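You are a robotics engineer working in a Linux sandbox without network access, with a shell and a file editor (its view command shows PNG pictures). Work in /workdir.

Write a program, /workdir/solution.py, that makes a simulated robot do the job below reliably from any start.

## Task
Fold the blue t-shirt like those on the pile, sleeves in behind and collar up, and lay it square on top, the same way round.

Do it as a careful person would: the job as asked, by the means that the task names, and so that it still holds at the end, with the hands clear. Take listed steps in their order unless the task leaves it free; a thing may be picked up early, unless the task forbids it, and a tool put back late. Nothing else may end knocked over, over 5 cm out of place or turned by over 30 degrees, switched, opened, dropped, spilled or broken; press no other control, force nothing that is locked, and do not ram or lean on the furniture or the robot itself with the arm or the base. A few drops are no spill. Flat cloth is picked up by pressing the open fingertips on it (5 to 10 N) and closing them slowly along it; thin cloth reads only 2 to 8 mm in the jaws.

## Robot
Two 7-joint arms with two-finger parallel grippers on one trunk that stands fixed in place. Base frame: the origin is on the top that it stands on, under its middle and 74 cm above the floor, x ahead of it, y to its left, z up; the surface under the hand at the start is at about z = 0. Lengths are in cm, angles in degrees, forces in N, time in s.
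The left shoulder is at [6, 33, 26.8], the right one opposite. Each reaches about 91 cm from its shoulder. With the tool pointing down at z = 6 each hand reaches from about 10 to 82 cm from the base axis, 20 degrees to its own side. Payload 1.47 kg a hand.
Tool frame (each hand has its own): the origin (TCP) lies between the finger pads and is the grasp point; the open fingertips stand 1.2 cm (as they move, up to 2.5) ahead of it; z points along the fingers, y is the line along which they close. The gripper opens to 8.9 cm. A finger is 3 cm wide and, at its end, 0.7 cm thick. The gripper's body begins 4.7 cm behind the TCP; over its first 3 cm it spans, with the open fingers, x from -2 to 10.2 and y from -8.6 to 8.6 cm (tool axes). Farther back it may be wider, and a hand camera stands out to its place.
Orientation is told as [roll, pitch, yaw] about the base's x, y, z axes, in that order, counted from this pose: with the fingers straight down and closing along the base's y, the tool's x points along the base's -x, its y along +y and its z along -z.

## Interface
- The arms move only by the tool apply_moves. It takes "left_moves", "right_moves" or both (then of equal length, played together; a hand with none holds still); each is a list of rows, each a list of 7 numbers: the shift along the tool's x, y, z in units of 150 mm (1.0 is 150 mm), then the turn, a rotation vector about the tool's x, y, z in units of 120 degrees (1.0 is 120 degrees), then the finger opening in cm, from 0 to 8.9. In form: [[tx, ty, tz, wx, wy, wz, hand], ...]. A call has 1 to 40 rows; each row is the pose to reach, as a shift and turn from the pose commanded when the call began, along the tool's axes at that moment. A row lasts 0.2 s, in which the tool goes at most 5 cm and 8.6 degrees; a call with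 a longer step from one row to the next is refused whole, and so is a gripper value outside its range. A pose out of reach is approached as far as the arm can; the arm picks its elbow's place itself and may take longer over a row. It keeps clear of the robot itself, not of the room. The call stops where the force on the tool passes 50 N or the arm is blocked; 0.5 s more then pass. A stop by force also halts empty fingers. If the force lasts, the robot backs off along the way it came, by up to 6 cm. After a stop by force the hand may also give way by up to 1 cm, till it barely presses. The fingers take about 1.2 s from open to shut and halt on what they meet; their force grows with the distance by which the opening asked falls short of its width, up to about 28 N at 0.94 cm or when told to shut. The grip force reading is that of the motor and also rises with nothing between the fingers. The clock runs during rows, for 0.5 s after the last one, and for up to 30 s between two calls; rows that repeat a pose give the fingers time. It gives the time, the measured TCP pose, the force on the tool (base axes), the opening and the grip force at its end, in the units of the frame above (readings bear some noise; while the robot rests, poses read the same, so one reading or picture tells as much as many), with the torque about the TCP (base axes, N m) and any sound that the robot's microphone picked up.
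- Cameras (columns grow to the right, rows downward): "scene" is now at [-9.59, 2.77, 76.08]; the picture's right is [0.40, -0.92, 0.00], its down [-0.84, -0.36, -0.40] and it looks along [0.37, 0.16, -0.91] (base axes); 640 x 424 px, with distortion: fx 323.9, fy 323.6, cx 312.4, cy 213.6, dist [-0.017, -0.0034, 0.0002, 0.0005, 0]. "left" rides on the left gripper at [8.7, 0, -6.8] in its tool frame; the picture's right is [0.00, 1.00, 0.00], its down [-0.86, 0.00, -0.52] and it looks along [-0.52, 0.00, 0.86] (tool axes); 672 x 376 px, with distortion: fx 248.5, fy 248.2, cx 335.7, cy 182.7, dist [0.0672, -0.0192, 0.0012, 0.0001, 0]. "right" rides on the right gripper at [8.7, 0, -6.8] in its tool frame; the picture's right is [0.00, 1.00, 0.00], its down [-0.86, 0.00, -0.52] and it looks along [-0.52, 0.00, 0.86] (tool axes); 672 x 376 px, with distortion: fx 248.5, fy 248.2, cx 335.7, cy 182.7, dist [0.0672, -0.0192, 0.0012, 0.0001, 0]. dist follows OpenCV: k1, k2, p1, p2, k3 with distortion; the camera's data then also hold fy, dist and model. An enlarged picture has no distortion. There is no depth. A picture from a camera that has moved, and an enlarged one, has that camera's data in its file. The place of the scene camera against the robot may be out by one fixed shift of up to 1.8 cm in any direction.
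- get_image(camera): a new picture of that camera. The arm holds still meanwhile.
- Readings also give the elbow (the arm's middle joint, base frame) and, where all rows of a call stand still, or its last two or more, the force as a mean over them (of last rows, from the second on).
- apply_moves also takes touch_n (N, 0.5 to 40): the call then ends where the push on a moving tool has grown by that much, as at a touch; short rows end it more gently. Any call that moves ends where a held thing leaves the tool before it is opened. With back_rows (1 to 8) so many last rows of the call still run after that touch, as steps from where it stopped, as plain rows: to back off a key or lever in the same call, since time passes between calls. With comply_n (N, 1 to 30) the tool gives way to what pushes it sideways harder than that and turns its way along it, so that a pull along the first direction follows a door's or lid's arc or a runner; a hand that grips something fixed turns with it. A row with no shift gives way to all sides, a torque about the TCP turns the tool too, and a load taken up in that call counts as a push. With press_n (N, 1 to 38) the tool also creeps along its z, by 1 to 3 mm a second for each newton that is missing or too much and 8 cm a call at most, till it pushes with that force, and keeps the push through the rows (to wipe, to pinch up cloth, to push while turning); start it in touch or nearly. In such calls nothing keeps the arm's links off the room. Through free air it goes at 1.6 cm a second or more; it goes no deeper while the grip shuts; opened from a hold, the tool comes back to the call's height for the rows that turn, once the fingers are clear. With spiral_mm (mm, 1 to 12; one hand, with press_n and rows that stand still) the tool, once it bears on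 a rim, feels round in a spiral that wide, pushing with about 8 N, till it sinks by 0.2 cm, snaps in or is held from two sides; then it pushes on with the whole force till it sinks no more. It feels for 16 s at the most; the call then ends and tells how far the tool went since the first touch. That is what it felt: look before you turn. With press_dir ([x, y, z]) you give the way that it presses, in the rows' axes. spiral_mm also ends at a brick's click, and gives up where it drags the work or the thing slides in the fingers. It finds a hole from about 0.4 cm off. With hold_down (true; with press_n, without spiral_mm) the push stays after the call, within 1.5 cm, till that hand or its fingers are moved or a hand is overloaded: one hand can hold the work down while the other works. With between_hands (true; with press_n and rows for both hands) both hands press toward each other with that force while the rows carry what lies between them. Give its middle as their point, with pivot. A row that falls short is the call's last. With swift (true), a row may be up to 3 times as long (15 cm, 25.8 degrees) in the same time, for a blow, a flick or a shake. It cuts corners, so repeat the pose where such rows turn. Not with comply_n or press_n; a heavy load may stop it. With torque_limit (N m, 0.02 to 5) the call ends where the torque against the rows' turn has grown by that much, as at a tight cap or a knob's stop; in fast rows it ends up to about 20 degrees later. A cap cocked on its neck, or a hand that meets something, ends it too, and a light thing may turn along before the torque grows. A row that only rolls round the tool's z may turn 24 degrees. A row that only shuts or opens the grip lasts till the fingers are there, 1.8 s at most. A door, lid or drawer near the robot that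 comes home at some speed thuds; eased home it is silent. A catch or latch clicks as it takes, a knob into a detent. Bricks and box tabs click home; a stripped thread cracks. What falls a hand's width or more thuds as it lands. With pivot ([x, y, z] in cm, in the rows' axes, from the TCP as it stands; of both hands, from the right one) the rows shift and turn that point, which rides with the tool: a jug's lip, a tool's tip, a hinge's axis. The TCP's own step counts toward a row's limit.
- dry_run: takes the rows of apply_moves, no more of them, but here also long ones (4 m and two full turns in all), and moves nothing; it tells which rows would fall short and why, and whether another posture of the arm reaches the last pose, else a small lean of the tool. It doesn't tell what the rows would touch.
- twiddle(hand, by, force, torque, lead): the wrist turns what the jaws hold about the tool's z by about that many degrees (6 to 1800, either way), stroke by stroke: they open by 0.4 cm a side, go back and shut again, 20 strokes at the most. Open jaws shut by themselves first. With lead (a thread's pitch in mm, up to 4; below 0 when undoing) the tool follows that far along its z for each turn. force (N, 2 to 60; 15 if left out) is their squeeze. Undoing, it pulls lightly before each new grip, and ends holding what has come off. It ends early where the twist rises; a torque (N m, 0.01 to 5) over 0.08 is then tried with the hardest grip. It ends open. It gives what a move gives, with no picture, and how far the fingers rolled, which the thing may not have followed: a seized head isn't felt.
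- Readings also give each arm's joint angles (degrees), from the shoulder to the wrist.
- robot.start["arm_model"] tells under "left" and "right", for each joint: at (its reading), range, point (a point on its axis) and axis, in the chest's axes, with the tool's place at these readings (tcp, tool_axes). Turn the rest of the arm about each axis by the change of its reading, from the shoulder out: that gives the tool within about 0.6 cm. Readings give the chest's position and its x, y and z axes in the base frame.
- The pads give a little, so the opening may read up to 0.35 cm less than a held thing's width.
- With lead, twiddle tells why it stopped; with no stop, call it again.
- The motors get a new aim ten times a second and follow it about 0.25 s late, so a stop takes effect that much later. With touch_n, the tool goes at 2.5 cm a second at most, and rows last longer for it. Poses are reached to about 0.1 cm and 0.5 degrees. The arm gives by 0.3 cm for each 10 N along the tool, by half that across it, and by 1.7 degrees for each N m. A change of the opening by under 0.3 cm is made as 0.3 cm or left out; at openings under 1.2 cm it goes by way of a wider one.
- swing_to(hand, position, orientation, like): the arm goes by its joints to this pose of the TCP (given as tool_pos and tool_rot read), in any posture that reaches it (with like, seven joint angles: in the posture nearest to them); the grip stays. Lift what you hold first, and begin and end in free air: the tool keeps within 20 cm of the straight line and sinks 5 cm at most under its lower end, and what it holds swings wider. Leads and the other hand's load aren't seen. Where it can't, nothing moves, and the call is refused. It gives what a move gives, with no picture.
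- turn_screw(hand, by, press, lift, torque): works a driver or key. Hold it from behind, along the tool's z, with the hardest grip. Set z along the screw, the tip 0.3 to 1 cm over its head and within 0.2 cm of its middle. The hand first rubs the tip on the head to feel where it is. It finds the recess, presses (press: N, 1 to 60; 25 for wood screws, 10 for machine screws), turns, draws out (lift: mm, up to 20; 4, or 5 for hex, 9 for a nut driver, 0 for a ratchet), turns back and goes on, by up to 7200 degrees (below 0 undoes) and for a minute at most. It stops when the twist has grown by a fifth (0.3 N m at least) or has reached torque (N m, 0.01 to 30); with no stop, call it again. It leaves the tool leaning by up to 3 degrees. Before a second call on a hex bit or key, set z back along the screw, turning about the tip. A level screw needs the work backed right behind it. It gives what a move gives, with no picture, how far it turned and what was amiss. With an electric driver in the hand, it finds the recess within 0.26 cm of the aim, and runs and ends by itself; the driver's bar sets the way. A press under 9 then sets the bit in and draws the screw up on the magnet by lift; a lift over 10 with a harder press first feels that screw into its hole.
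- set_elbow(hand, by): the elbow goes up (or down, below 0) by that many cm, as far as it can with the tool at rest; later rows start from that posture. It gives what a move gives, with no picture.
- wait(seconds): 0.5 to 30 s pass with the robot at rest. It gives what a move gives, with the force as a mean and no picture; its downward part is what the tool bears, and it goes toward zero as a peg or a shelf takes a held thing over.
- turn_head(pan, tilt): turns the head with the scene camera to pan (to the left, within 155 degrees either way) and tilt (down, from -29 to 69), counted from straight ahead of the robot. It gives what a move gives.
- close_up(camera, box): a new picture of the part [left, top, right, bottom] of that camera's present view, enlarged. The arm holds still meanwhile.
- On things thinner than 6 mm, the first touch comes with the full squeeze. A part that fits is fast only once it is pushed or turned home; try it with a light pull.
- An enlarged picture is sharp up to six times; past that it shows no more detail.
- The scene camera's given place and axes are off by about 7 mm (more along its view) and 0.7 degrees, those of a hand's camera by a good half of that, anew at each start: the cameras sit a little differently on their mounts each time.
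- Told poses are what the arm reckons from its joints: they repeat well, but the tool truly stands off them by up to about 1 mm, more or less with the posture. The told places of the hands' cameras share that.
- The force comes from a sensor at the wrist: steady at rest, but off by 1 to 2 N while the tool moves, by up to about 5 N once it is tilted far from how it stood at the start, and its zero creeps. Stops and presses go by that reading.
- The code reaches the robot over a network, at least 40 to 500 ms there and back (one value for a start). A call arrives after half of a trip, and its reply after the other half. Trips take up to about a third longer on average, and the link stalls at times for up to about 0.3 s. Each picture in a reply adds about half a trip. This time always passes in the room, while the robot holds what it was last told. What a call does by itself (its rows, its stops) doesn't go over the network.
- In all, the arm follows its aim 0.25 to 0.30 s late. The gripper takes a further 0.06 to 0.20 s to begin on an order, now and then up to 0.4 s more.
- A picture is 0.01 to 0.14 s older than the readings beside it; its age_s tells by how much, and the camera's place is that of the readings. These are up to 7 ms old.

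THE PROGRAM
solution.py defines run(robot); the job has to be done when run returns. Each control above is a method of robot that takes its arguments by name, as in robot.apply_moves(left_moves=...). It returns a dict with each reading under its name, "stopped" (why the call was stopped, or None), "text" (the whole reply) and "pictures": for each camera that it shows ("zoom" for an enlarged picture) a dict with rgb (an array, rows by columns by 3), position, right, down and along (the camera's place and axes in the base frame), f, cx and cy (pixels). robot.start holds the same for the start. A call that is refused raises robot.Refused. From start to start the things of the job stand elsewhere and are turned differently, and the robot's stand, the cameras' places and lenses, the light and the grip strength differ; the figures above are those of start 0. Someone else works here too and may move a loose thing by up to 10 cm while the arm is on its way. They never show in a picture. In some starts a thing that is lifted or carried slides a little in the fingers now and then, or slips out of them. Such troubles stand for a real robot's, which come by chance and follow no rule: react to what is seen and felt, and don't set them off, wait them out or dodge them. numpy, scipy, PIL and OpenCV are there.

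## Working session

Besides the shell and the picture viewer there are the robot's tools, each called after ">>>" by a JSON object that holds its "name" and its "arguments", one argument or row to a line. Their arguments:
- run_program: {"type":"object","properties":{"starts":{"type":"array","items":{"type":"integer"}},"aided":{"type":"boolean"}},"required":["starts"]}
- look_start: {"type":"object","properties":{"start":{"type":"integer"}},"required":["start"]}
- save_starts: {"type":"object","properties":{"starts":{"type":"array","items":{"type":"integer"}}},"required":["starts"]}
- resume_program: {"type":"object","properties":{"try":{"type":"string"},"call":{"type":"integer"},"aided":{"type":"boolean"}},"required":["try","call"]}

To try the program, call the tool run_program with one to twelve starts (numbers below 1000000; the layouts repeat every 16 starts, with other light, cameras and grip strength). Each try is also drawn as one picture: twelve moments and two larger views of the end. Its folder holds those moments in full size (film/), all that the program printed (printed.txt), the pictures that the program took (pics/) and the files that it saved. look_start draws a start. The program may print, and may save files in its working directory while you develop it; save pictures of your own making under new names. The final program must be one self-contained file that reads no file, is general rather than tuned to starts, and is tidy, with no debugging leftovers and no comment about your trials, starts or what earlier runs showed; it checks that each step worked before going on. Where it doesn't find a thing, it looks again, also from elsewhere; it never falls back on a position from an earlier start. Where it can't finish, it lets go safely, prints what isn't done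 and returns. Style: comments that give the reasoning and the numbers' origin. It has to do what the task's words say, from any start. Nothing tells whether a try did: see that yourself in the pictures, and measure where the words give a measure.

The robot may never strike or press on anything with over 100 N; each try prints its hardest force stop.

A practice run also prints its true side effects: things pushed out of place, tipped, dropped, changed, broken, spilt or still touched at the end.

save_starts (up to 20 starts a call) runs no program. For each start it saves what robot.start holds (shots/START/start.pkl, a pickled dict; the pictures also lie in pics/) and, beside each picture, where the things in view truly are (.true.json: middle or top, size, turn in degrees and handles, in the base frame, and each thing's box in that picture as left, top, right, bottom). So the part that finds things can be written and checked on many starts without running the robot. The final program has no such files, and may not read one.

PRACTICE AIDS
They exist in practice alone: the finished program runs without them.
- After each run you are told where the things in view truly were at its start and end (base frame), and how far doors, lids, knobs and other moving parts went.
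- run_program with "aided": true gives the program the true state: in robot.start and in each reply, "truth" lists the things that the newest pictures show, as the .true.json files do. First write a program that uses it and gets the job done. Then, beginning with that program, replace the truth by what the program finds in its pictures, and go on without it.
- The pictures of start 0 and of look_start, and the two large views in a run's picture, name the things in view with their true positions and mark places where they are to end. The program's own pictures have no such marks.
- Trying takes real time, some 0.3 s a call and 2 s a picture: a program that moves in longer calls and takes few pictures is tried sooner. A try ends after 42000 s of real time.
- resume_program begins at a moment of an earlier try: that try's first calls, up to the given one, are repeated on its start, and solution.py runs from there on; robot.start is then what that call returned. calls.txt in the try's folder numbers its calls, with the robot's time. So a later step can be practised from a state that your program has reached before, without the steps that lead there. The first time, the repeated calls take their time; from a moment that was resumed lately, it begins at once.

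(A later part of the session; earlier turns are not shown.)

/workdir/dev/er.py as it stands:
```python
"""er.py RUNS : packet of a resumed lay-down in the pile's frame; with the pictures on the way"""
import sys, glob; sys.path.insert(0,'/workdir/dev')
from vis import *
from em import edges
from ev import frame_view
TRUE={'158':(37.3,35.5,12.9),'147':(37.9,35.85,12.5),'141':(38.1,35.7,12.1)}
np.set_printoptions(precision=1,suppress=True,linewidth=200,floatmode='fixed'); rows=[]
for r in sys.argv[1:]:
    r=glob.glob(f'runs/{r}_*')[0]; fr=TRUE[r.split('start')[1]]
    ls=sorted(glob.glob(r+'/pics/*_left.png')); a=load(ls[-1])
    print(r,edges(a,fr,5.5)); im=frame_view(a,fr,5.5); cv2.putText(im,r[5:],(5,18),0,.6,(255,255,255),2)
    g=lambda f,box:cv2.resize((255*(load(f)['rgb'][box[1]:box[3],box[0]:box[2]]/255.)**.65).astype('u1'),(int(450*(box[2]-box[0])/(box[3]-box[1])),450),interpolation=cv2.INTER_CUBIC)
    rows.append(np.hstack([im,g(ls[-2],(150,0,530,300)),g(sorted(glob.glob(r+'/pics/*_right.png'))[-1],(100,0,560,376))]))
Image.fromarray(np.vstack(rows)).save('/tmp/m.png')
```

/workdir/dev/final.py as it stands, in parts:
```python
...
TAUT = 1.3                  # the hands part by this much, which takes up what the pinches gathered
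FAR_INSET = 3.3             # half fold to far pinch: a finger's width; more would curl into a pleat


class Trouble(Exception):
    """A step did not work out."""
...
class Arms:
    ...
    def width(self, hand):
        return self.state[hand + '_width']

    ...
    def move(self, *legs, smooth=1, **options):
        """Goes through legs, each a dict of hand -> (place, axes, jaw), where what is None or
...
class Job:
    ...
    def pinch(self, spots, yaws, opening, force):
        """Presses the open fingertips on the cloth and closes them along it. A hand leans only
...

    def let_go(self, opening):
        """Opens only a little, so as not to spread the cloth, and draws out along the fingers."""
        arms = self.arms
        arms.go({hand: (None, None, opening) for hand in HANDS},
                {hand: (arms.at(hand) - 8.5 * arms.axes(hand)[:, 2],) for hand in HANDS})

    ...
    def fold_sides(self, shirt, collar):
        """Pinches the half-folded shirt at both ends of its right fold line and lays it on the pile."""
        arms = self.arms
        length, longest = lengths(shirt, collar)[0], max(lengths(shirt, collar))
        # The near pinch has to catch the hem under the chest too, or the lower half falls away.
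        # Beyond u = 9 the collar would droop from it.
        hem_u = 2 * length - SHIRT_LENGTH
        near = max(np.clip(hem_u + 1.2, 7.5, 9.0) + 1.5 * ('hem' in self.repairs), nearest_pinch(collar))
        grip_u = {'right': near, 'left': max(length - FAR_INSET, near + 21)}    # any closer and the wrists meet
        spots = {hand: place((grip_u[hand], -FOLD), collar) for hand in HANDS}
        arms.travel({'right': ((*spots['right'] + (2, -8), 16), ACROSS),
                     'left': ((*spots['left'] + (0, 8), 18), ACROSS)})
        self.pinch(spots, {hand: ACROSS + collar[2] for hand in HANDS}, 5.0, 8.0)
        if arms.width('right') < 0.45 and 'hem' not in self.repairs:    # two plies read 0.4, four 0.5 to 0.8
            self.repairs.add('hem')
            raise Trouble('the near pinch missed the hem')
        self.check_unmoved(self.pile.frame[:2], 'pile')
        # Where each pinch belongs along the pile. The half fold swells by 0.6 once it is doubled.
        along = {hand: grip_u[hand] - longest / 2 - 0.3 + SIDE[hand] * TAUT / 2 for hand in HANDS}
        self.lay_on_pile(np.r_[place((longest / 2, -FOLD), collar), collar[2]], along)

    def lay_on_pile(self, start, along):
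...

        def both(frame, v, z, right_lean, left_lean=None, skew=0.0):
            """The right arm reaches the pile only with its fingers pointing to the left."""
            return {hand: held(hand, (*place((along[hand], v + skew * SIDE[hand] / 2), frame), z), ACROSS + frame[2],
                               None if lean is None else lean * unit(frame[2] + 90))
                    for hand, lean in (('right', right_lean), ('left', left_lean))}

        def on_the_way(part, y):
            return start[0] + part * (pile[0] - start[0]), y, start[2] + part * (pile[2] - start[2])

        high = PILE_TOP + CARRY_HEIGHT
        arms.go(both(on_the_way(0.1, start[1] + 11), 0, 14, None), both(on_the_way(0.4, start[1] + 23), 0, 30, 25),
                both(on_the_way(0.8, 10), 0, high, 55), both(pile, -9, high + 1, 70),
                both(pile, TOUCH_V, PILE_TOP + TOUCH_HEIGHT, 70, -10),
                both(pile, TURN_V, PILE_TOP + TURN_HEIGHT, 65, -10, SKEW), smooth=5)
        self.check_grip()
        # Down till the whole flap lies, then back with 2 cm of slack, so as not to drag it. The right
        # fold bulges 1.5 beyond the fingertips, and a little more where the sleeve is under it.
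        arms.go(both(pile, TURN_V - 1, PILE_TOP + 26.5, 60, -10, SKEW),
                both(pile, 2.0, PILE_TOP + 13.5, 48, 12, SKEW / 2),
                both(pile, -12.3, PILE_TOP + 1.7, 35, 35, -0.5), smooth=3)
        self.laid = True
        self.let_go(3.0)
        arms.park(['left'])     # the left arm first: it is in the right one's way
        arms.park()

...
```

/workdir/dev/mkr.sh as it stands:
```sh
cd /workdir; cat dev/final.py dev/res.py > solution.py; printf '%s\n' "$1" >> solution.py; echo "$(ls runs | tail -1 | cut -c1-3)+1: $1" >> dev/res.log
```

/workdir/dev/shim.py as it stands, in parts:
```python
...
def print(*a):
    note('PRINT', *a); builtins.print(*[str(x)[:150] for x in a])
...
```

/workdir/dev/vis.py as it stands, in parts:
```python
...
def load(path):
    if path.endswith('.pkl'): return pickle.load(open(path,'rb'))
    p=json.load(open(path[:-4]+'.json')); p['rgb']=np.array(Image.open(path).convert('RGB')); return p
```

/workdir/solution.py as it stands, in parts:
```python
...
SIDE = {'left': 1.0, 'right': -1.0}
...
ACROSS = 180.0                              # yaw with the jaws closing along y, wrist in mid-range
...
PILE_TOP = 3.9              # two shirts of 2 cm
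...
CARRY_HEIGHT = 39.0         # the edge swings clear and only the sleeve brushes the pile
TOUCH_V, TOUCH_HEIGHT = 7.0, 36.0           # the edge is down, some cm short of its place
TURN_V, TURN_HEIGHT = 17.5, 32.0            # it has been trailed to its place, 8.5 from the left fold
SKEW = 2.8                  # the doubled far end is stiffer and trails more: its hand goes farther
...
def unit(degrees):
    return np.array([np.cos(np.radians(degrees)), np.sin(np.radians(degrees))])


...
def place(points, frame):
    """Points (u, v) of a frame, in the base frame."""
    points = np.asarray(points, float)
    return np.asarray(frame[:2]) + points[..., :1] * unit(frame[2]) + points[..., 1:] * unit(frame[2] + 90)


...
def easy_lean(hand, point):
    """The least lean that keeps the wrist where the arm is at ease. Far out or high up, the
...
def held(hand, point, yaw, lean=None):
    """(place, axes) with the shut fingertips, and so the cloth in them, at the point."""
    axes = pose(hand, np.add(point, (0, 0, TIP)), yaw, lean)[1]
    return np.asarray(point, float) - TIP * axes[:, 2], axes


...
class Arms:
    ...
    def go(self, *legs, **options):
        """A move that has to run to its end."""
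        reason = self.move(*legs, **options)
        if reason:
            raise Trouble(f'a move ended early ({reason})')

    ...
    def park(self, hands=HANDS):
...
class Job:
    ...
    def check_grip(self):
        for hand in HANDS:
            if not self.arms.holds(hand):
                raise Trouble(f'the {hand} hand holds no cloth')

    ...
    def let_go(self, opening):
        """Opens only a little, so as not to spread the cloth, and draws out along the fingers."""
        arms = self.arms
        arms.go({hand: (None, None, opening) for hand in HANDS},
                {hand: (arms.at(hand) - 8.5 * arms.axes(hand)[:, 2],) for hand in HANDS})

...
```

View /tmp/m.png

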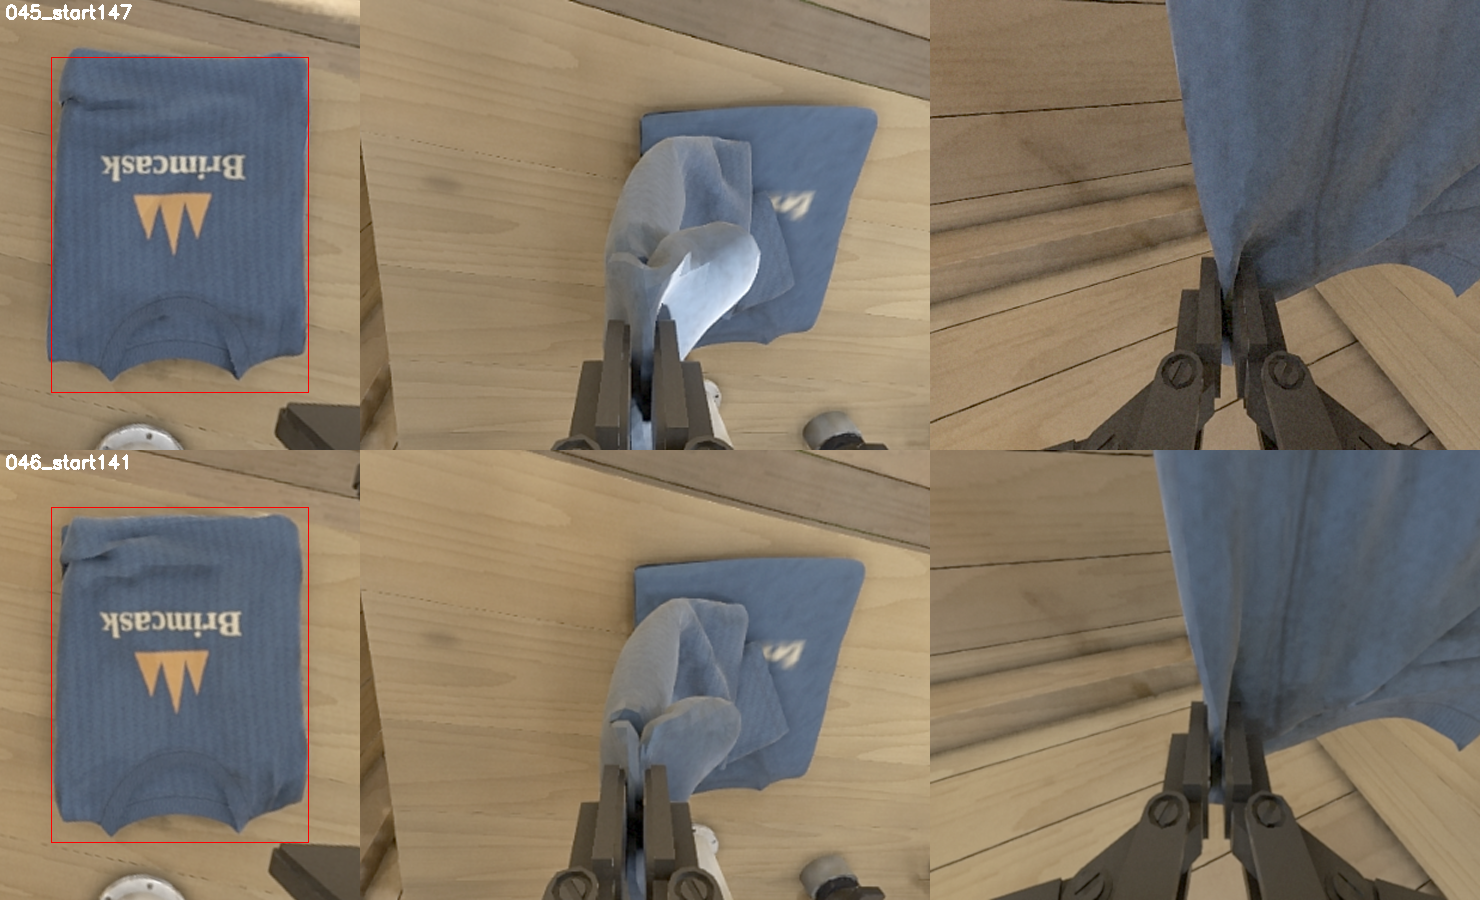

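View /tmp/p.png

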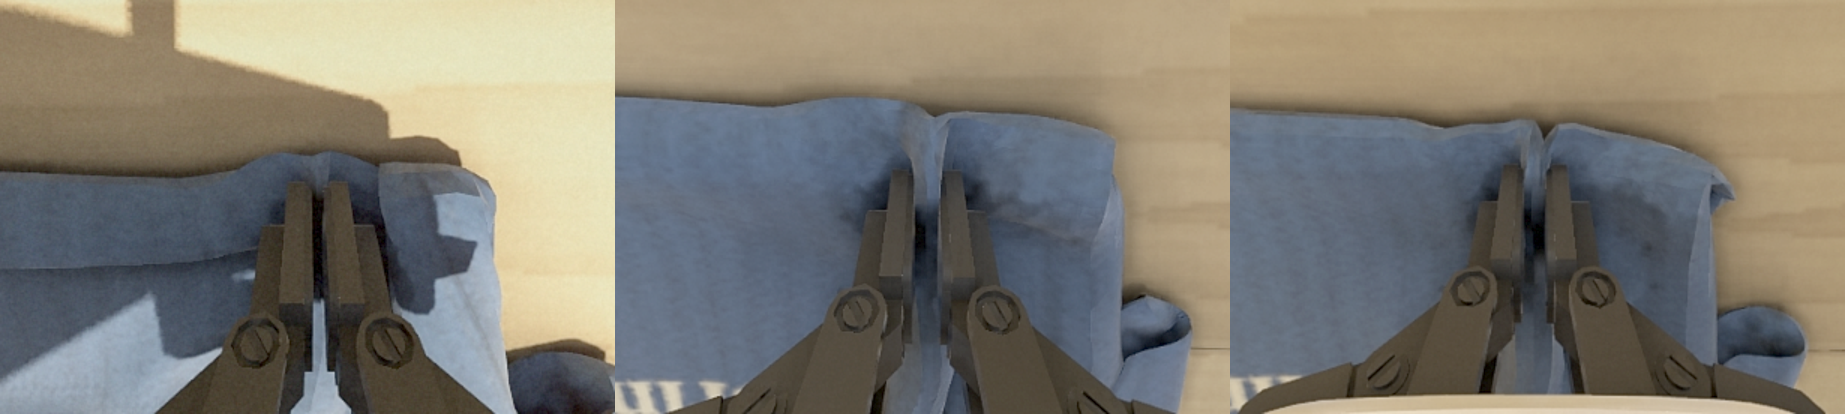

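```bash
cd /workdir && cat >> dev/res.py <<'E'

TIPS = [0] * 9      # left hand's lean along u on each leg
TWIST = [0] * 9
DU = [0] * 9
def lay_on_pile(self, start, along):
    arms, pile = self.arms, self.pile.frame
    def both(i, frame, v, z, right_lean, left_lean=None, skew=0.0):
        out = {}
        for hand, lean in (('right', right_lean), ('left', left_lean)):
            L = hand == 'left'
            pt = (*place((along[hand] + L * DU[i], v + skew * SIDE[hand] / 2), frame), z)
            if lean is None:
                vec = None if not (L and TIPS[i]) else TIPS[i] * unit(frame[2])
            else:
                vec = lean * unit(frame[2] + 90) + L * TIPS[i] * unit(frame[2])
            out[hand] = held(hand, pt, ACROSS + frame[2] + L * TWIST[i], vec)
        return out
    def on_the_way(part, y):
        return start[0] + part * (pile[0] - start[0]), y, start[2] + part * (pile[2] - start[2])
    high = PILE_TOP + CARRY_HEIGHT
    arms.go(both(0, on_the_way(0.1, start[1] + 11), 0, 14, None), both(1, on_the_way(0.4, start[1] + 23), 0, 30, 25),
            both(2, on_the_way(0.8, 10), 0, high, 55), both(3, pile, -9, high + 1, 70),
            both(4, pile, TOUCH_V, PILE_TOP + TOUCH_HEIGHT, 70, -10),
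            both(5, pile, TURN_V, PILE_TOP + TURN_HEIGHT, 65, -10, SKEW), smooth=5)
    self.check_grip()
    arms.go(both(6, pile, TURN_V - 1, PILE_TOP + 26.5, 60, -10, SKEW),
            both(7, pile, 2.0, PILE_TOP + 13.5, 48, 12, SKEW / 2),
            both(8, pile, -12.3, PILE_TOP + 1.7, 35, 35, -0.5), smooth=3)
    self.laid = True
    self.let_go(3.0)
    arms.park(['left'])
    arms.park()
Job.lay_on_pile = lay_on_pile
E
sh dev/mkr.sh 'TIPS=[0,0,0,25,30,30,30,20,6]'; python3 - <<'E'
import numpy as np, importlib.util
s=importlib.util.spec_from_file_location('s','/workdir/solution.py'); m=importlib.util.module_from_spec(s); s.loader.exec_module(m)
for p in [(51,-13,14),(51,-1,30),(52,13,43),(55,30,44),(51,45,40),(49,57,36)]:
    print(p, m.easy_lean('left',np.add(p,(0,0,2.4))).round(1))
E
```

```text
(51, -13, 14) [ 0. -0.]
(51, -1, 30) [ 0. -0.]
(52, 13, 43) [ 0. -0.]
(55, 30, 44) [ 0. -0.]
(51, 45, 40) [0. 0.]
(49, 57, 36) [0. 0.]
```

>>> {"name": "resume_program", "arguments": {
  "try": "041_start147",
  "call": 55
}}

```text
start 147: the program ran to its end; ended at 151 s after 12 calls; force stops 0; side effects: staff pile was pushed out of place; picture: runs/047_start147/film.png
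truly, at the start (base frame, cm): blue t-shirt middle [30.1, -3.5, 0.8], its own corners (two of the hem, then the upper outer ends) [[51.4, -18.8, 1.6], [39.8, 15.4, 1.6], [9.2, 18.2, 0.3], [25.3, -19.4, 0.9]], the middle of its top edge [13.7, -13.0, 0.6], 55% lying open
truly, at the end (base frame, cm): blue t-shirt middle [40.7, 36.6, 5.0], its own corners (two of the hem, then the upper outer ends) [[31.3, 25.3, 5.3], [30.5, 33.9, 4.4], [33.6, 28.2, 4.0], [34.5, 40.3, 4.9]], the middle of its top edge [22.3, 32.5, 4.1], 29% lying open; folded blue t-shirt middle [38.0, 35.7, 2.9], turned 103.0 degrees; folded blue t-shirt middle [36.6, 35.2, 0.9], turned 101.0 degrees
widths 0.71 0.56 [ 51.  -24.7   3.1] [-0.5, -0.2, 8.3] [0.2, 11.2, 179.2]
```

>>> {"name": "resume_program", "arguments": {
  "try": "040_start141",
  "call": 55
}}

```text
start 141: the program ran to its end; ended at 156 s after 12 calls; force stops 0; side effects: staff pile was pushed out of place; picture: runs/048_start141/film.png
truly, at the start (base frame, cm): blue t-shirt middle [29.2, -1.8, 0.8], its own corners (two of the hem, then the upper outer ends) [[45.9, -22.0, 1.6], [43.3, 14.0, 1.6], [14.4, 24.5, 0.3], [20.5, -16.0, 0.9]], the middle of its top edge [10.9, -6.9, 0.6], 55% lying open
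truly, at the end (base frame, cm): blue t-shirt middle [40.3, 36.3, 5.2], its own corners (two of the hem, then the upper outer ends) [[27.8, 26.4, 4.1], [32.3, 33.7, 4.5], [33.9, 27.7, 4.0], [33.8, 39.3, 4.9]], the middle of its top edge [21.9, 32.1, 4.1], 29% lying open; folded blue t-shirt middle [38.1, 35.6, 2.9], turned 102.0 degrees; folded blue t-shirt middle [36.8, 35.2, 0.9], turned 100.0 degrees
widths 0.68 0.59 [ 51.7 -25.1   3.2] [0.2, -0.2, 7.0] [0.5, 12.9, 179.4]
```

```bash
cd /workdir; rm -f /tmp/m.png && python3 dev/er.py 047 048
```

```text
runs/047_start147 [ 14.3  13.9  13.6 -13.7 -13.5 -13.9  20.5  19.2  18.6 -17.4 -16.8]
runs/048_start141 [ 13.2  13.4  12.9 -13.6 -13.4 -13.5  18.9  18.8  17.5 -18.1 -17.2]
```

View /tmp/m.png

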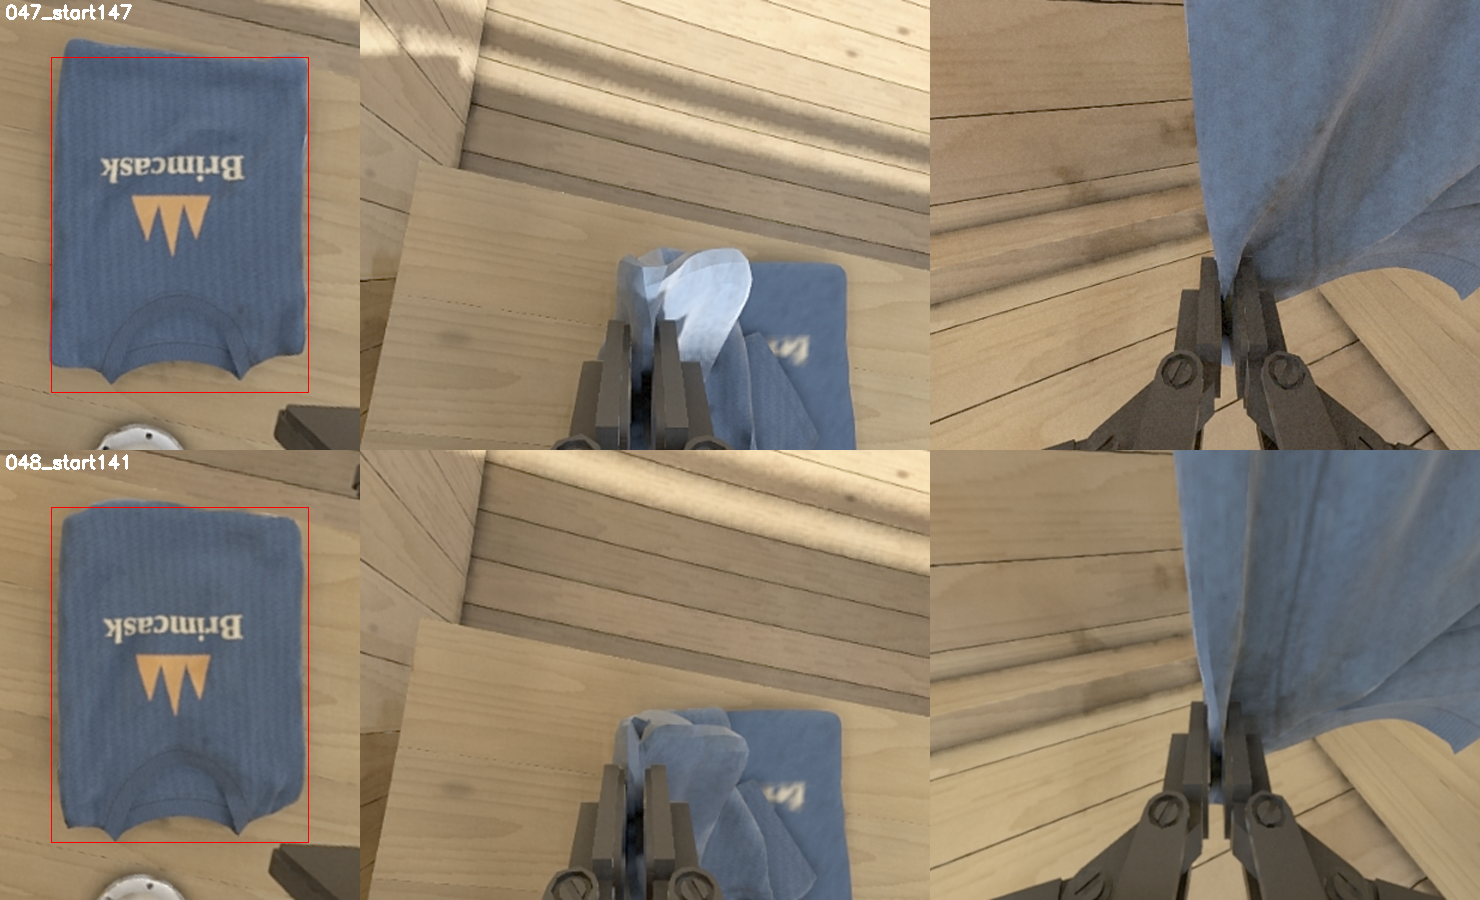

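```bash
cd /workdir && sh dev/mkr.sh 'TIPS=[0,0,0,25,25,25,25,18,6]' && tail -3 solution.py
```

```text
    arms.park()
Job.lay_on_pile = lay_on_pile
TIPS=[0,0,0,25,25,25,25,18,6]
```

>>> {"name": "resume_program", "arguments": {
  "try": "042_start158",
  "call": 57
}}

```text
start 158: the program ran to its end; ended at 144 s after 17 calls; force stops 0; side effects: staff pile was pushed out of place; picture: runs/049_start158/film.png
truly, at the start (base frame, cm): blue t-shirt middle [31.8, 17.0, 0.8], its own corners (two of the hem, then the upper outer ends) [[48.0, -3.5, 1.6], [46.3, 32.5, 1.6], [17.7, 43.7, 0.3], [22.8, 3.0, 0.9]], the middle of its top edge [13.4, 12.4, 0.6], 55% lying open; folded blue t-shirt middle [27.2, 70.3, 2.9], turned 112.0 degrees; folded blue t-shirt middle [26.2, 70.0, 0.9], turned 109.0 degrees
truly, at the end (base frame, cm): blue t-shirt middle [39.3, 35.7, 5.1], its own corners (two of the hem, then the upper outer ends) [[33.2, 24.1, 6.0], [29.5, 36.1, 4.4], [33.8, 29.2, 4.0], [31.3, 37.2, 4.9]], the middle of its top edge [20.9, 32.5, 4.1], 30% lying open; folded blue t-shirt middle [37.5, 35.4, 2.9], turned 102.0 degrees; folded blue t-shirt middle [36.2, 35.0, 0.9], turned 100.0 degrees
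widths 0.31 0.68 [ 51.7 -24.4   3. ] [0.0, 0.8, 8.2] [-0.1, 12.4, 179.2]
open [ 51.8 -24.6   2.6] [-1.6, 0.6, 6.0]
again 6.5 10.0 0.68 0.68 [ 52.  -24.6   3. ] [0.2, 1.2, 10.2]
```

>>> {"name": "resume_program", "arguments": {
  "try": "041_start147",
  "call": 55
}}

```text
start 147: the program ran to its end; ended at 151 s after 12 calls; force stops 0; side effects: staff pile was pushed out of place; picture: runs/050_start147/film.png
truly, at the start (base frame, cm): blue t-shirt middle [30.1, -3.5, 0.8], its own corners (two of the hem, then the upper outer ends) [[51.4, -18.8, 1.6], [39.8, 15.4, 1.6], [9.2, 18.2, 0.3], [25.3, -19.4, 0.9]], the middle of its top edge [13.7, -13.0, 0.6], 55% lying open
truly, at the end (base frame, cm): blue t-shirt middle [40.6, 36.5, 5.0], its own corners (two of the hem, then the upper outer ends) [[31.1, 25.4, 5.3], [30.4, 33.8, 4.4], [33.6, 28.1, 4.0], [34.7, 40.2, 5.2]], the middle of its top edge [22.3, 32.6, 4.1], 29% lying open; folded blue t-shirt middle [38.0, 35.7, 2.9], turned 103.0 degrees; folded blue t-shirt middle [36.6, 35.2, 0.9], turned 101.0 degrees
widths 0.71 0.56 [ 51.  -24.7   3.1] [-0.5, -0.2, 8.3] [0.2, 11.2, 179.2]
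```

>>> {"name": "resume_program", "arguments": {
  "try": "040_start141",
  "call": 55
}}

```text
start 141: the program ran to its end; ended at 155 s after 12 calls; force stops 0; side effects: staff pile was pushed out of place; picture: runs/051_start141/film.png
truly, at the start (base frame, cm): blue t-shirt middle [29.2, -1.8, 0.8], its own corners (two of the hem, then the upper outer ends) [[45.9, -22.0, 1.6], [43.3, 14.0, 1.6], [14.4, 24.5, 0.3], [20.5, -16.0, 0.9]], the middle of its top edge [10.9, -6.9, 0.6], 55% lying open
truly, at the end (base frame, cm): blue t-shirt middle [40.1, 36.2, 5.2], its own corners (two of the hem, then the upper outer ends) [[29.6, 26.5, 5.4], [30.5, 33.7, 4.6], [33.3, 28.0, 4.0], [33.9, 38.2, 5.4]], the middle of its top edge [22.1, 32.7, 4.1], 29% lying open; folded blue t-shirt middle [38.1, 35.6, 2.9], turned 102.0 degrees; folded blue t-shirt middle [36.8, 35.2, 0.9], turned 100.0 degrees
widths 0.68 0.59 [ 51.7 -25.1   3.2] [0.2, -0.2, 7.0] [0.5, 12.9, 179.4]
```

```bash
cd /workdir; rm -f /tmp/m.png && python3 dev/er.py 049 050 051
```

```text
runs/049_start158 [ 14.6  13.9  13.7 -14.8 -14.3 -14.8  20.2  18.5  17.6 -17.9 -17.8]
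runs/050_start147 [ 13.7  13.8  13.6 -13.7 -13.5 -14.1  20.3  18.9  18.6 -17.4 -16.9]
runs/051_start141 [ 13.7  13.5  13.2 -13.5 -13.2 -13.5  17.8  17.9  17.6 -17.5 -17.1]
```

View /tmp/m.png

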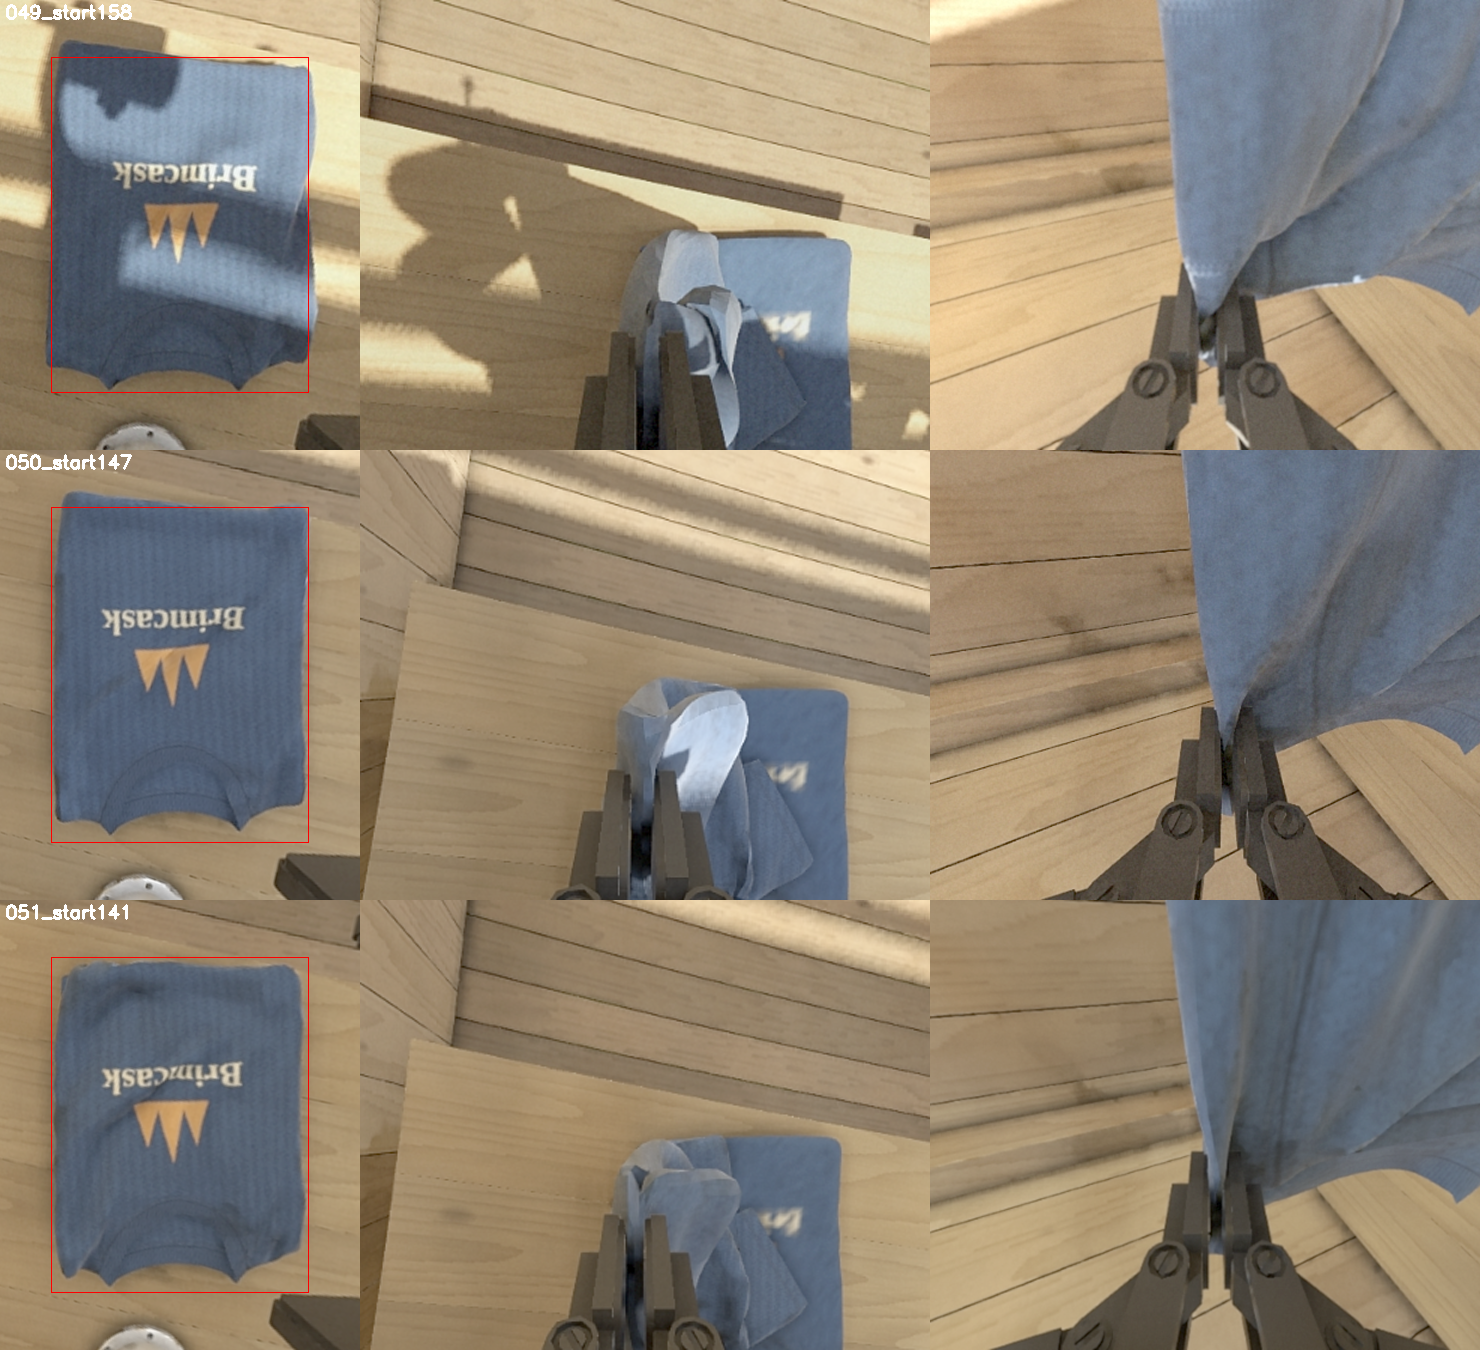

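```bash
cd /workdir && python3 - <<'E'
import json,glob
seen=0
for f in sorted(glob.glob('shots/*/**/*.true.json',recursive=True))+sorted(glob.glob('start0/pics/*.true.json')):
    d=json.load(open(f))
    L=d if isinstance(d,list) else d.get('things',d)
    for t in L:
        if isinstance(t,dict) and 'folded' in t.get('name',''):
            print(f,{k:v for k,v in t.items() if k!='box'}); seen+=1
    if seen>7: break
E
cat dev/args.py; cat dev/eu.py; cat dev/em.py
```

```text
shots/12/pics/000_left.true.json {'name': 'folded blue t-shirt', 'centre': [32.7, 61.2, 2.9], 'size': [28.6, 37.2, 2.0], 'yaw': 100.0, 'tilt': 0, 'foot_top_z': [2.0, 3.9]}
shots/12/pics/000_left.true.json {'name': 'folded blue t-shirt', 'centre': [31.3, 59.7, 0.9], 'size': [28.6, 37.2, 2.0], 'yaw': 97.0, 'tilt': 0, 'foot_top_z': [-0.4, 2.2]}
shots/12/pics/000_right.true.json {'name': 'folded blue t-shirt', 'centre': [32.7, 61.2, 2.9], 'size': [28.6, 37.2, 2.0], 'yaw': 100.0, 'tilt': 0, 'foot_top_z': [2.0, 3.9]}
shots/12/pics/000_right.true.json {'name': 'folded blue t-shirt', 'centre': [31.3, 59.7, 0.9], 'size': [28.6, 37.2, 2.0], 'yaw': 97.0, 'tilt': 0, 'foot_top_z': [-0.4, 2.2]}
shots/12/pics/000_scene.true.json {'name': 'folded blue t-shirt', 'centre': [32.7, 61.2, 2.9], 'size': [28.6, 37.2, 2.0], 'yaw': 100.0, 'tilt': 0, 'foot_top_z': [2.0, 3.9]}
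shots/12/pics/000_scene.true.json {'name': 'folded blue t-shirt', 'centre': [31.3, 59.7, 0.9], 'size': [28.6, 37.2, 2.0], 'yaw': 97.0, 'tilt': 0, 'foot_top_z': [-0.4, 2.2]}
shots/15/pics/000_left.true.json {'name': 'folded blue t-shirt', 'centre': [36.6, 67.6, 2.9], 'size': [28.6, 37.2, 2.0], 'yaw': 80.0, 'tilt': 0, 'foot_top_z': [2.0, 3.9]}
shots/15/pics/000_left.true.json {'name': 'folded blue t-shirt', 'centre': [35.1, 67.5, 0.9], 'size': [28.6, 37.2, 2.0], 'yaw': 78.0, 'tilt': 0, 'foot_top_z': [-0.4, 2.2]}
"""args.py RUNDIR...: replays the recorded pictures through the program to get the arguments of lay_on_pile"""
import sys, glob, numpy as np; sys.path.insert(0,'/workdir/dev')
from kin import *; from vis import load
for d in sys.argv[1:]:
    ns={}; exec(open('/workdir/dev/final.py').read(),ns)
    P=[f for f in sorted(glob.glob(d+'/pics/*.png')) if '/000_' not in f and 'zoom' not in f]
    class M(Mock):
        def get_image(s,camera):
            r=s.rep(); f=P.pop(0); assert camera in f,(camera,f); r['pictures']={camera:load(f)}; return r
    m=M(1,None,verbose=False); r0=m.rep
    def rep():
        r=r0()
        for h in('left','right'): r[h+'_width']=max(m.w[h],0.6)
        return r
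    m.rep=rep
    def lay(self,start,along):
        calls=[l.split() for l in open(d+'/calls.txt')]; n=len([f for f in glob.glob(d+'/pics/*.png') if '/000_' not in f])-len(P)
        c=[c for c in calls if c[-1]=='get_image'][n-1]; prev=calls[calls.index(c)-1]
        print('    %s: (%r, %r, %r),  # %s call %s'%(prev[1],np.round(start,3).tolist(),{k:round(float(v),3) for k,v in along.items()},np.round(self.pile.frame,3).tolist(),d,prev[0])); raise SystemExit
    ns['Job'].lay_on_pile=lay
    try: ns['Job'](m).work()
    except SystemExit: pass
"""eu.py RUN [starts]: unaided runs. Packet edges in the pile's frame, the frame taken from the bare pile's picture from the same camera pose.
/tmp/m.png = packets just laid; /tmp/e.png = after the pile was put back."""
import sys, glob; sys.path.insert(0,'/workdir/dev')
from vis import *
from em import edges
from ev import frame_view
ns={}; exec(open('/workdir/dev/final.py').read(),ns)
def box(p,z):
    blue=ns['blue_in'](p,z); c=np.array(p['position'][:2])
    f=ns['patches'](blue&(ns['GRID'][...,1]>c[1]-36),neck=1.0); f.sort(key=lambda m:np.linalg.norm(ns['GRID'][m].mean(0)-c))
    return ns['box_around'](f[0])[0]
def centred(p,z):
    fr=box(p,z); fr[:2]-=0.45*ns['unit'](fr[2])
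    for _ in range(2):
        b=edges(p,fr,z-0.3); dv=np.mean(b[:6]); du=(np.mean(b[6:9])-17.7+np.mean(b[9:])+17.4)/2
        fr[:2]=ns['place']((du,dv),fr)
    return fr,b
run=sys.argv[1]
ds=[f'runs/{run}_start{s}' for s in sys.argv[2:]] or sorted(glob.glob(f'runs/{run}_start*'),key=lambda d:int(d.split('start')[1]))
np.set_printoptions(precision=1,suppress=True,linewidth=200,floatmode='fixed'); A=[];E=[];Pk=[];B=[]
print('      left n/m/f | right n/m/f | far l/m/r | neck l/r')
for d in ds:
    n=d.split('start')[1]
    try:
        last=sorted(glob.glob(d+'/pics/*_scene.png'))[-1]
        ps=[(f,load(f)) for f in sorted(glob.glob(d+'/pics/*_left.png')) if '/000_' not in f]; ps=[(f,p) for f,p in ps if p['position'][2]>48]
        after=[p for f,p in ps if f>last]; pk=after[0]
        bare=[p for f,p in ps if f<last and np.dot(p['right'],pk['right'])>.9][-1]
        fr,b=centred(bare,3.5); e=edges(pk,fr,5.5); Pk.append(e); B.append(b)
        home=box(ps[0][1],3.5); end=box(after[-1],5.5); e2=edges(after[-1],end,5.5)
        W=e[:3].mean()-e[3:6].mean(); L=e[6:9].mean()-e[9:].mean()
        W2=e2[:3].mean()-e2[3:6].mean(); L2=e2[6:9].mean()-e2[9:].mean()
        over=max(np.abs(e[:6]).max()-14.3,np.abs(e[6:]).max()-18.6); short=max(14.3-np.abs(e[:6]).min(),18.6-np.abs(e[6:]).min())
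        print(n,e,'LxW %.1f x %.1f over %.1f short %.1f | end %.1f x %.1f'%(L,W,over,short,L2,W2))
        for lst,im in ((A,frame_view(pk,fr,5.5)),(E,frame_view(after[-1],end,5.5))):
            cv2.putText(im,n,(5,18),0,.6,(255,255,255),2); lst.append(im)
    except Exception as x: print(n,'no packet',repr(x))
print('mean',np.mean(Pk,0),'\nsd  ',np.std(Pk,0),'\nbare',np.mean(B,0))
for lst,name in ((A,'m'),(E,'e')):
    while len(lst)%4: lst.append(lst[0]*0)
    Image.fromarray(np.vstack([np.hstack(lst[i:i+4]) for i in range(0,len(lst),4)])).save(f'/tmp/{name}.png')
"""em.py RUN [starts]: packet edges in the pile's true frame, camera bias taken out by the bare pile's picture"""
import sys, glob, re; sys.path.insert(0,'/workdir/dev')
from vis import *
from ev import frame_view
from scipy import ndimage
def mask_of(im):
    c=cv2.GaussianBlur(((im/255.)**(1/.7)*255).astype('f4'),(0,0),1); b=(c[...,2]-c[...,0])/(c[...,2]+c[...,0]+20)
    m=cv2.morphologyEx((b>0.03).astype('u1'),cv2.MORPH_OPEN,np.ones((3,3)))
    l,n=ndimage.label(m); return ndimage.binary_fill_holes(l==np.bincount(l.ravel())[1:].argmax()+1)
def raw_view(p,fr,z,s=9,U=25,Vv=20):
    us=U-(np.arange(2*U*s)+.5)/s; vs=Vv-(np.arange(2*Vv*s)+.5)/s
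    u,v=np.meshgrid(us,vs,indexing='ij'); a=np.radians(fr[2])
    P=np.stack([fr[0]+u*np.cos(a)-v*np.sin(a), fr[1]+u*np.sin(a)+v*np.cos(a), np.full_like(u,z)],-1)
    x,y=project(p,P); im=cv2.remap(p['rgb'],x.astype('f4'),y.astype('f4'),cv2.INTER_CUBIC)
    return (255*(im/255.)**0.7).astype('u1'),u,v
def edges(p,fr,z):
    im,u,v=raw_view(p,fr,z); m=mask_of(im); u,v=u[m],v[m]
    f=lambda a,b,c,fn:fn(a[np.abs(b-c)<1])
    return np.array([f(v,u,c,np.max) for c in(-12,0,13)]+[f(v,u,c,np.min) for c in(-12,0,13)]+[f(u,v,c,np.max) for c in(10,0,-10)]+[u[v>2].min(),u[v<-2].min()])
if __name__=='__main__':
    run=sys.argv[1]; B=[];Pk=[];ims=[];CC=[]
    ds=[f'runs/{run}_start{s}' for s in sys.argv[2:]] or sorted(glob.glob(f'runs/{run}_start*'),key=lambda d:int(d.split('start')[1]))
    rows=[]
    for d in ds:
        try: l=[l for l in open(d+'/log.txt') if l.startswith('placed [')][0]
        except Exception: continue
        m=re.search(r'\(\[([-\d.]+), ([-\d.]+)\], ([-\d.]+)\)',l); fr=[float(m[1]),float(m[2]),float(m[3])-90]
        me=[float(x) for x in re.findall(r'-?[\d.]+',l[:l.index(']')])]
        ps=[(f,load(f)) for f in sorted(glob.glob(d+'/pics/*_left.png'))]
        z=[f for f in sorted(glob.glob(d+'/pics/*_zoom.png')) if load(f)['position'][0]>15][0]; zp=load(z)
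        same=[p for f,p in ps if np.linalg.norm(np.subtract(p['position'],zp['position']))<4 and f<z]
        b=edges(same[0],fr,3.2); rows.append((d,fr,me,b,zp,same[0])); B.append(b)
    B=np.array(B); mb=np.median(B,0); np.set_printoptions(precision=1,suppress=True,linewidth=200,floatmode='fixed')
    print('      left n/m/f | right n/m/f | far l/m/r | neck l/r\nbare',mb)
    for d,fr,me,b,zp,bp in rows:
        dv=np.median((b-mb)[:6]); du=np.median((b-mb)[6:]); a=np.radians(fr[2]); c,s=np.cos(a),np.sin(a)
        f2=[fr[0]+du*c-dv*s,fr[1]+du*s+dv*c,fr[2]]; e=edges(zp,f2,5.5); Pk.append(e)
        dm=np.subtract(me,fr); t=eval([l for l in open(d+'/log.txt') if l.startswith('true')][0][5:]); C=np.array(t['corners'])[:,:2]-fr[:2]; C=np.c_[C@(c,s),C@(-s,c)]; CC.append(C.ravel())
        print(d.split('start')[1],e,'corners FR FL NL NR',C.ravel(),'top',t['top_z'])
        im=frame_view(zp,f2,5.5); cv2.putText(im,d.split('start')[1],(5,18),0,.6,(255,255,255),2); ims.append(im)
    print('mean',np.mean(Pk,0),'\nsd  ',np.std(Pk,0))
    print('corners',np.mean(CC,0),np.std(CC,0))
    if len(ims)%4: ims.append(frame_view(bp,f2,3.2))
    while len(ims)%4: ims.append(ims[0]*0)
    Image.fromarray(np.vstack([np.hstack(ims[i:i+4]) for i in range(0,len(ims),4)])).save('/tmp/m.png')
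```

```bash
cd /workdir && python3 dev/replay.py 1 runs/038_start109 2>&1 | tail -15; rm -f log.txt; python3 - <<'E'
s=open('dev/final.py').read()
def rep(a,b):
    global s
    assert s.count(a)==1,a
    s=s.replace(a,b)
rep("""FAR_INSET = 3.3             # half fold to far pinch: a finger's width; more would curl into a pleat
""","""FAR_INSET = 3.3             # half fold to far pinch: a finger's width, just behind the fold's bulge
FAR_TILT = 30.0             # tilting the far hand lifts the cloth beyond it, which would droop into a pleat
""")
rep("""    def let_go(self, opening):
""","""    def pinch_deeper(self, hand):
        \"\"\"Opens where it presses, which spreads the cloth again, and takes a wider and firmer pinch.\"\"\"
        arms = self.arms
        arms.go({hand: (None, None, 6.5)})
        arms.move({hand: (), 'rows': 3}, press_n=10.0)
        arms.move({hand: (None, None, 0.0)}, press_n=10.0)
        self.check_grip()

    def let_go(self, opening):
""")
rep("""            raise Trouble('the near pinch missed the hem')
""","""            raise Trouble('the near pinch missed the hem')
        for _ in range(2):      # held by the upper plies alone, the half fold would roll inward
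            if arms.width('left') < 0.5:
                self.pinch_deeper('left')
""")
a=s.index("        def both(frame, v, z, right_lean"); b=s.index("        def on_the_way(")
s=s[:a]+'''        def both(frame, v, z, right=None, left=None, skew=0.0):
            """`right` and `left` are leans, as (u, v). The right arm reaches the pile only with
            its fingers pointing to the left."""
            return {hand: held(hand, (*place((along[hand], v + skew * SIDE[hand] / 2), frame), z), ACROSS + frame[2],
                               None if lean is None else place(lean, (0, 0, frame[2])))
                    for hand, lean in (('right', right), ('left', left))}

'''+s[b:]
rep("""        arms.go(both(on_the_way(0.1, start[1] + 11), 0, 14, None), both(on_the_way(0.4, start[1] + 23), 0, 30, 25),
                both(on_the_way(0.8, 10), 0, high, 55), both(pile, -9, high + 1, 70),
                both(pile, TOUCH_V, PILE_TOP + TOUCH_HEIGHT, 70, -10),
                both(pile, TURN_V, PILE_TOP + TURN_HEIGHT, 65, -10, SKEW), smooth=5)
""","""        arms.go(both(on_the_way(0.1, start[1] + 11), 0, 14), both(on_the_way(0.4, start[1] + 23), 0, 30, (0, 25)),
                both(on_the_way(0.8, 10), 0, high, (0, 55)), both(pile, -9, high + 1, (0, 70), (FAR_TILT - 5, 0)),
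                both(pile, TOUCH_V, PILE_TOP + TOUCH_HEIGHT, (0, 70), (FAR_TILT, -10)),
                both(pile, TURN_V, PILE_TOP + TURN_HEIGHT, (0, 65), (FAR_TILT, -10), SKEW), smooth=5)
""")
rep("""        arms.go(both(pile, TURN_V - 1, PILE_TOP + 26.5, 60, -10, SKEW),
                both(pile, 2.0, PILE_TOP + 13.5, 48, 12, SKEW / 2),
                both(pile, -12.3, PILE_TOP + 1.7, 35, 35, -0.5), smooth=3)
""","""        arms.go(both(pile, TURN_V - 1, PILE_TOP + 26.5, (0, 60), (FAR_TILT, -10), SKEW),
                both(pile, 2.0, PILE_TOP + 13.5, (0, 48), (FAR_TILT - 10, 12), SKEW / 2),
                both(pile, -12.3, PILE_TOP + 1.7, (0, 35), (6, 35), -0.5), smooth=3)
""")
open('dev/final.py','w').write(s)
E
echo ---; python3 dev/replay.py 1 runs/038_start109 2>&1 | tail -15; rm -f log.txt; cat dev/replay.py; grep -n "def \|class " dev/kin.py; awk 'length>120' dev/final.py
```

```text
[] sim 134
---
[] sim 134
"""replay.py LAYOUT RUNDIR [v]: the mock arms, with pictures from a real run chosen by the stage"""
import sys, glob, json, numpy as np; sys.path.insert(0,'/workdir/dev')
from kin import *; from vis import load
ns={}; exec(open('/workdir/solution.py').read(),ns); st=int(sys.argv[1]); d=sys.argv[2]
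P=[(f,load(f)) for f in sorted(glob.glob(d+'/pics/*.png')) if 'zoom' not in f and '/000_' not in f]
class M(Mock):
    stage=0; pile=None
    def get_image(s,camera):
        r=s.rep(); c=sys._getframe(3).f_code.co_name; c2=sys._getframe(4).f_code.co_name
        if camera=='scene': L=[p for f,p in P if 'scene' in f]; pic=L[1] if c2=='fold_half' else L[0]
        elif c=='look':
            L=[p for f,p in P if 'left' in f and p['position'][2]>50 and p['position'][0]<48]; a=fk('left',s.q['left'])[0]
            if J.laid: L=L[len(L)//2+ (len(L)%2):]
            pic=min(L,key=lambda p:round(np.linalg.norm(np.array(p['position'][:2])-a[:2]-[0,6])/3))
        else:
            L=[p for f,p in P if camera in f and abs(p['position'][2]-42.8)<1]; pic=L[min(2,int(J.shaken)+int(J.halved))]
        r['pictures']={camera:pic}; return r
m=M(st,None,verbose=len(sys.argv)>3); J=ns['JOB']=ns['Job'](m); ns['Job'].check_unmoved=lambda *a:None
r0=m.rep
def rep():
    r=r0()
    for h in('left','right'): r[h+'_width']=max(m.w[h],0.6)
    return r
m.rep=rep
ns['RELAY']=ns['MOVE']=int(len(sys.argv)>4)
print(J.work(), 'sim %.0f'%m.t)
5:def fk(h,q):
13:def ik(h,q,p,R,it=30,bias=0.03):
28:class Mock:
30:    class Refused(Exception): pass
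32:    def __init__(s,start=3,truth=None,verbose=True):
36:    def rep(s):
42:    def apply_moves(s,left_moves=None,right_moves=None,**kw):
67:    def swing_to(s,hand,position,orientation,like=None):
71:    def turn_head(s,**k): s.n+=1; s.t+=1; return s.rep()
72:    def get_image(s,**k): s.n+=1; s.t+=.7; return s.rep()
73:    def wait(s,**k): s.n+=1; return s.rep()
74:    def close_up(s,**k): s.n+=1; r=s.rep(); r['pictures']={'zoom':s.start['pictures']['scene']}; return r
```

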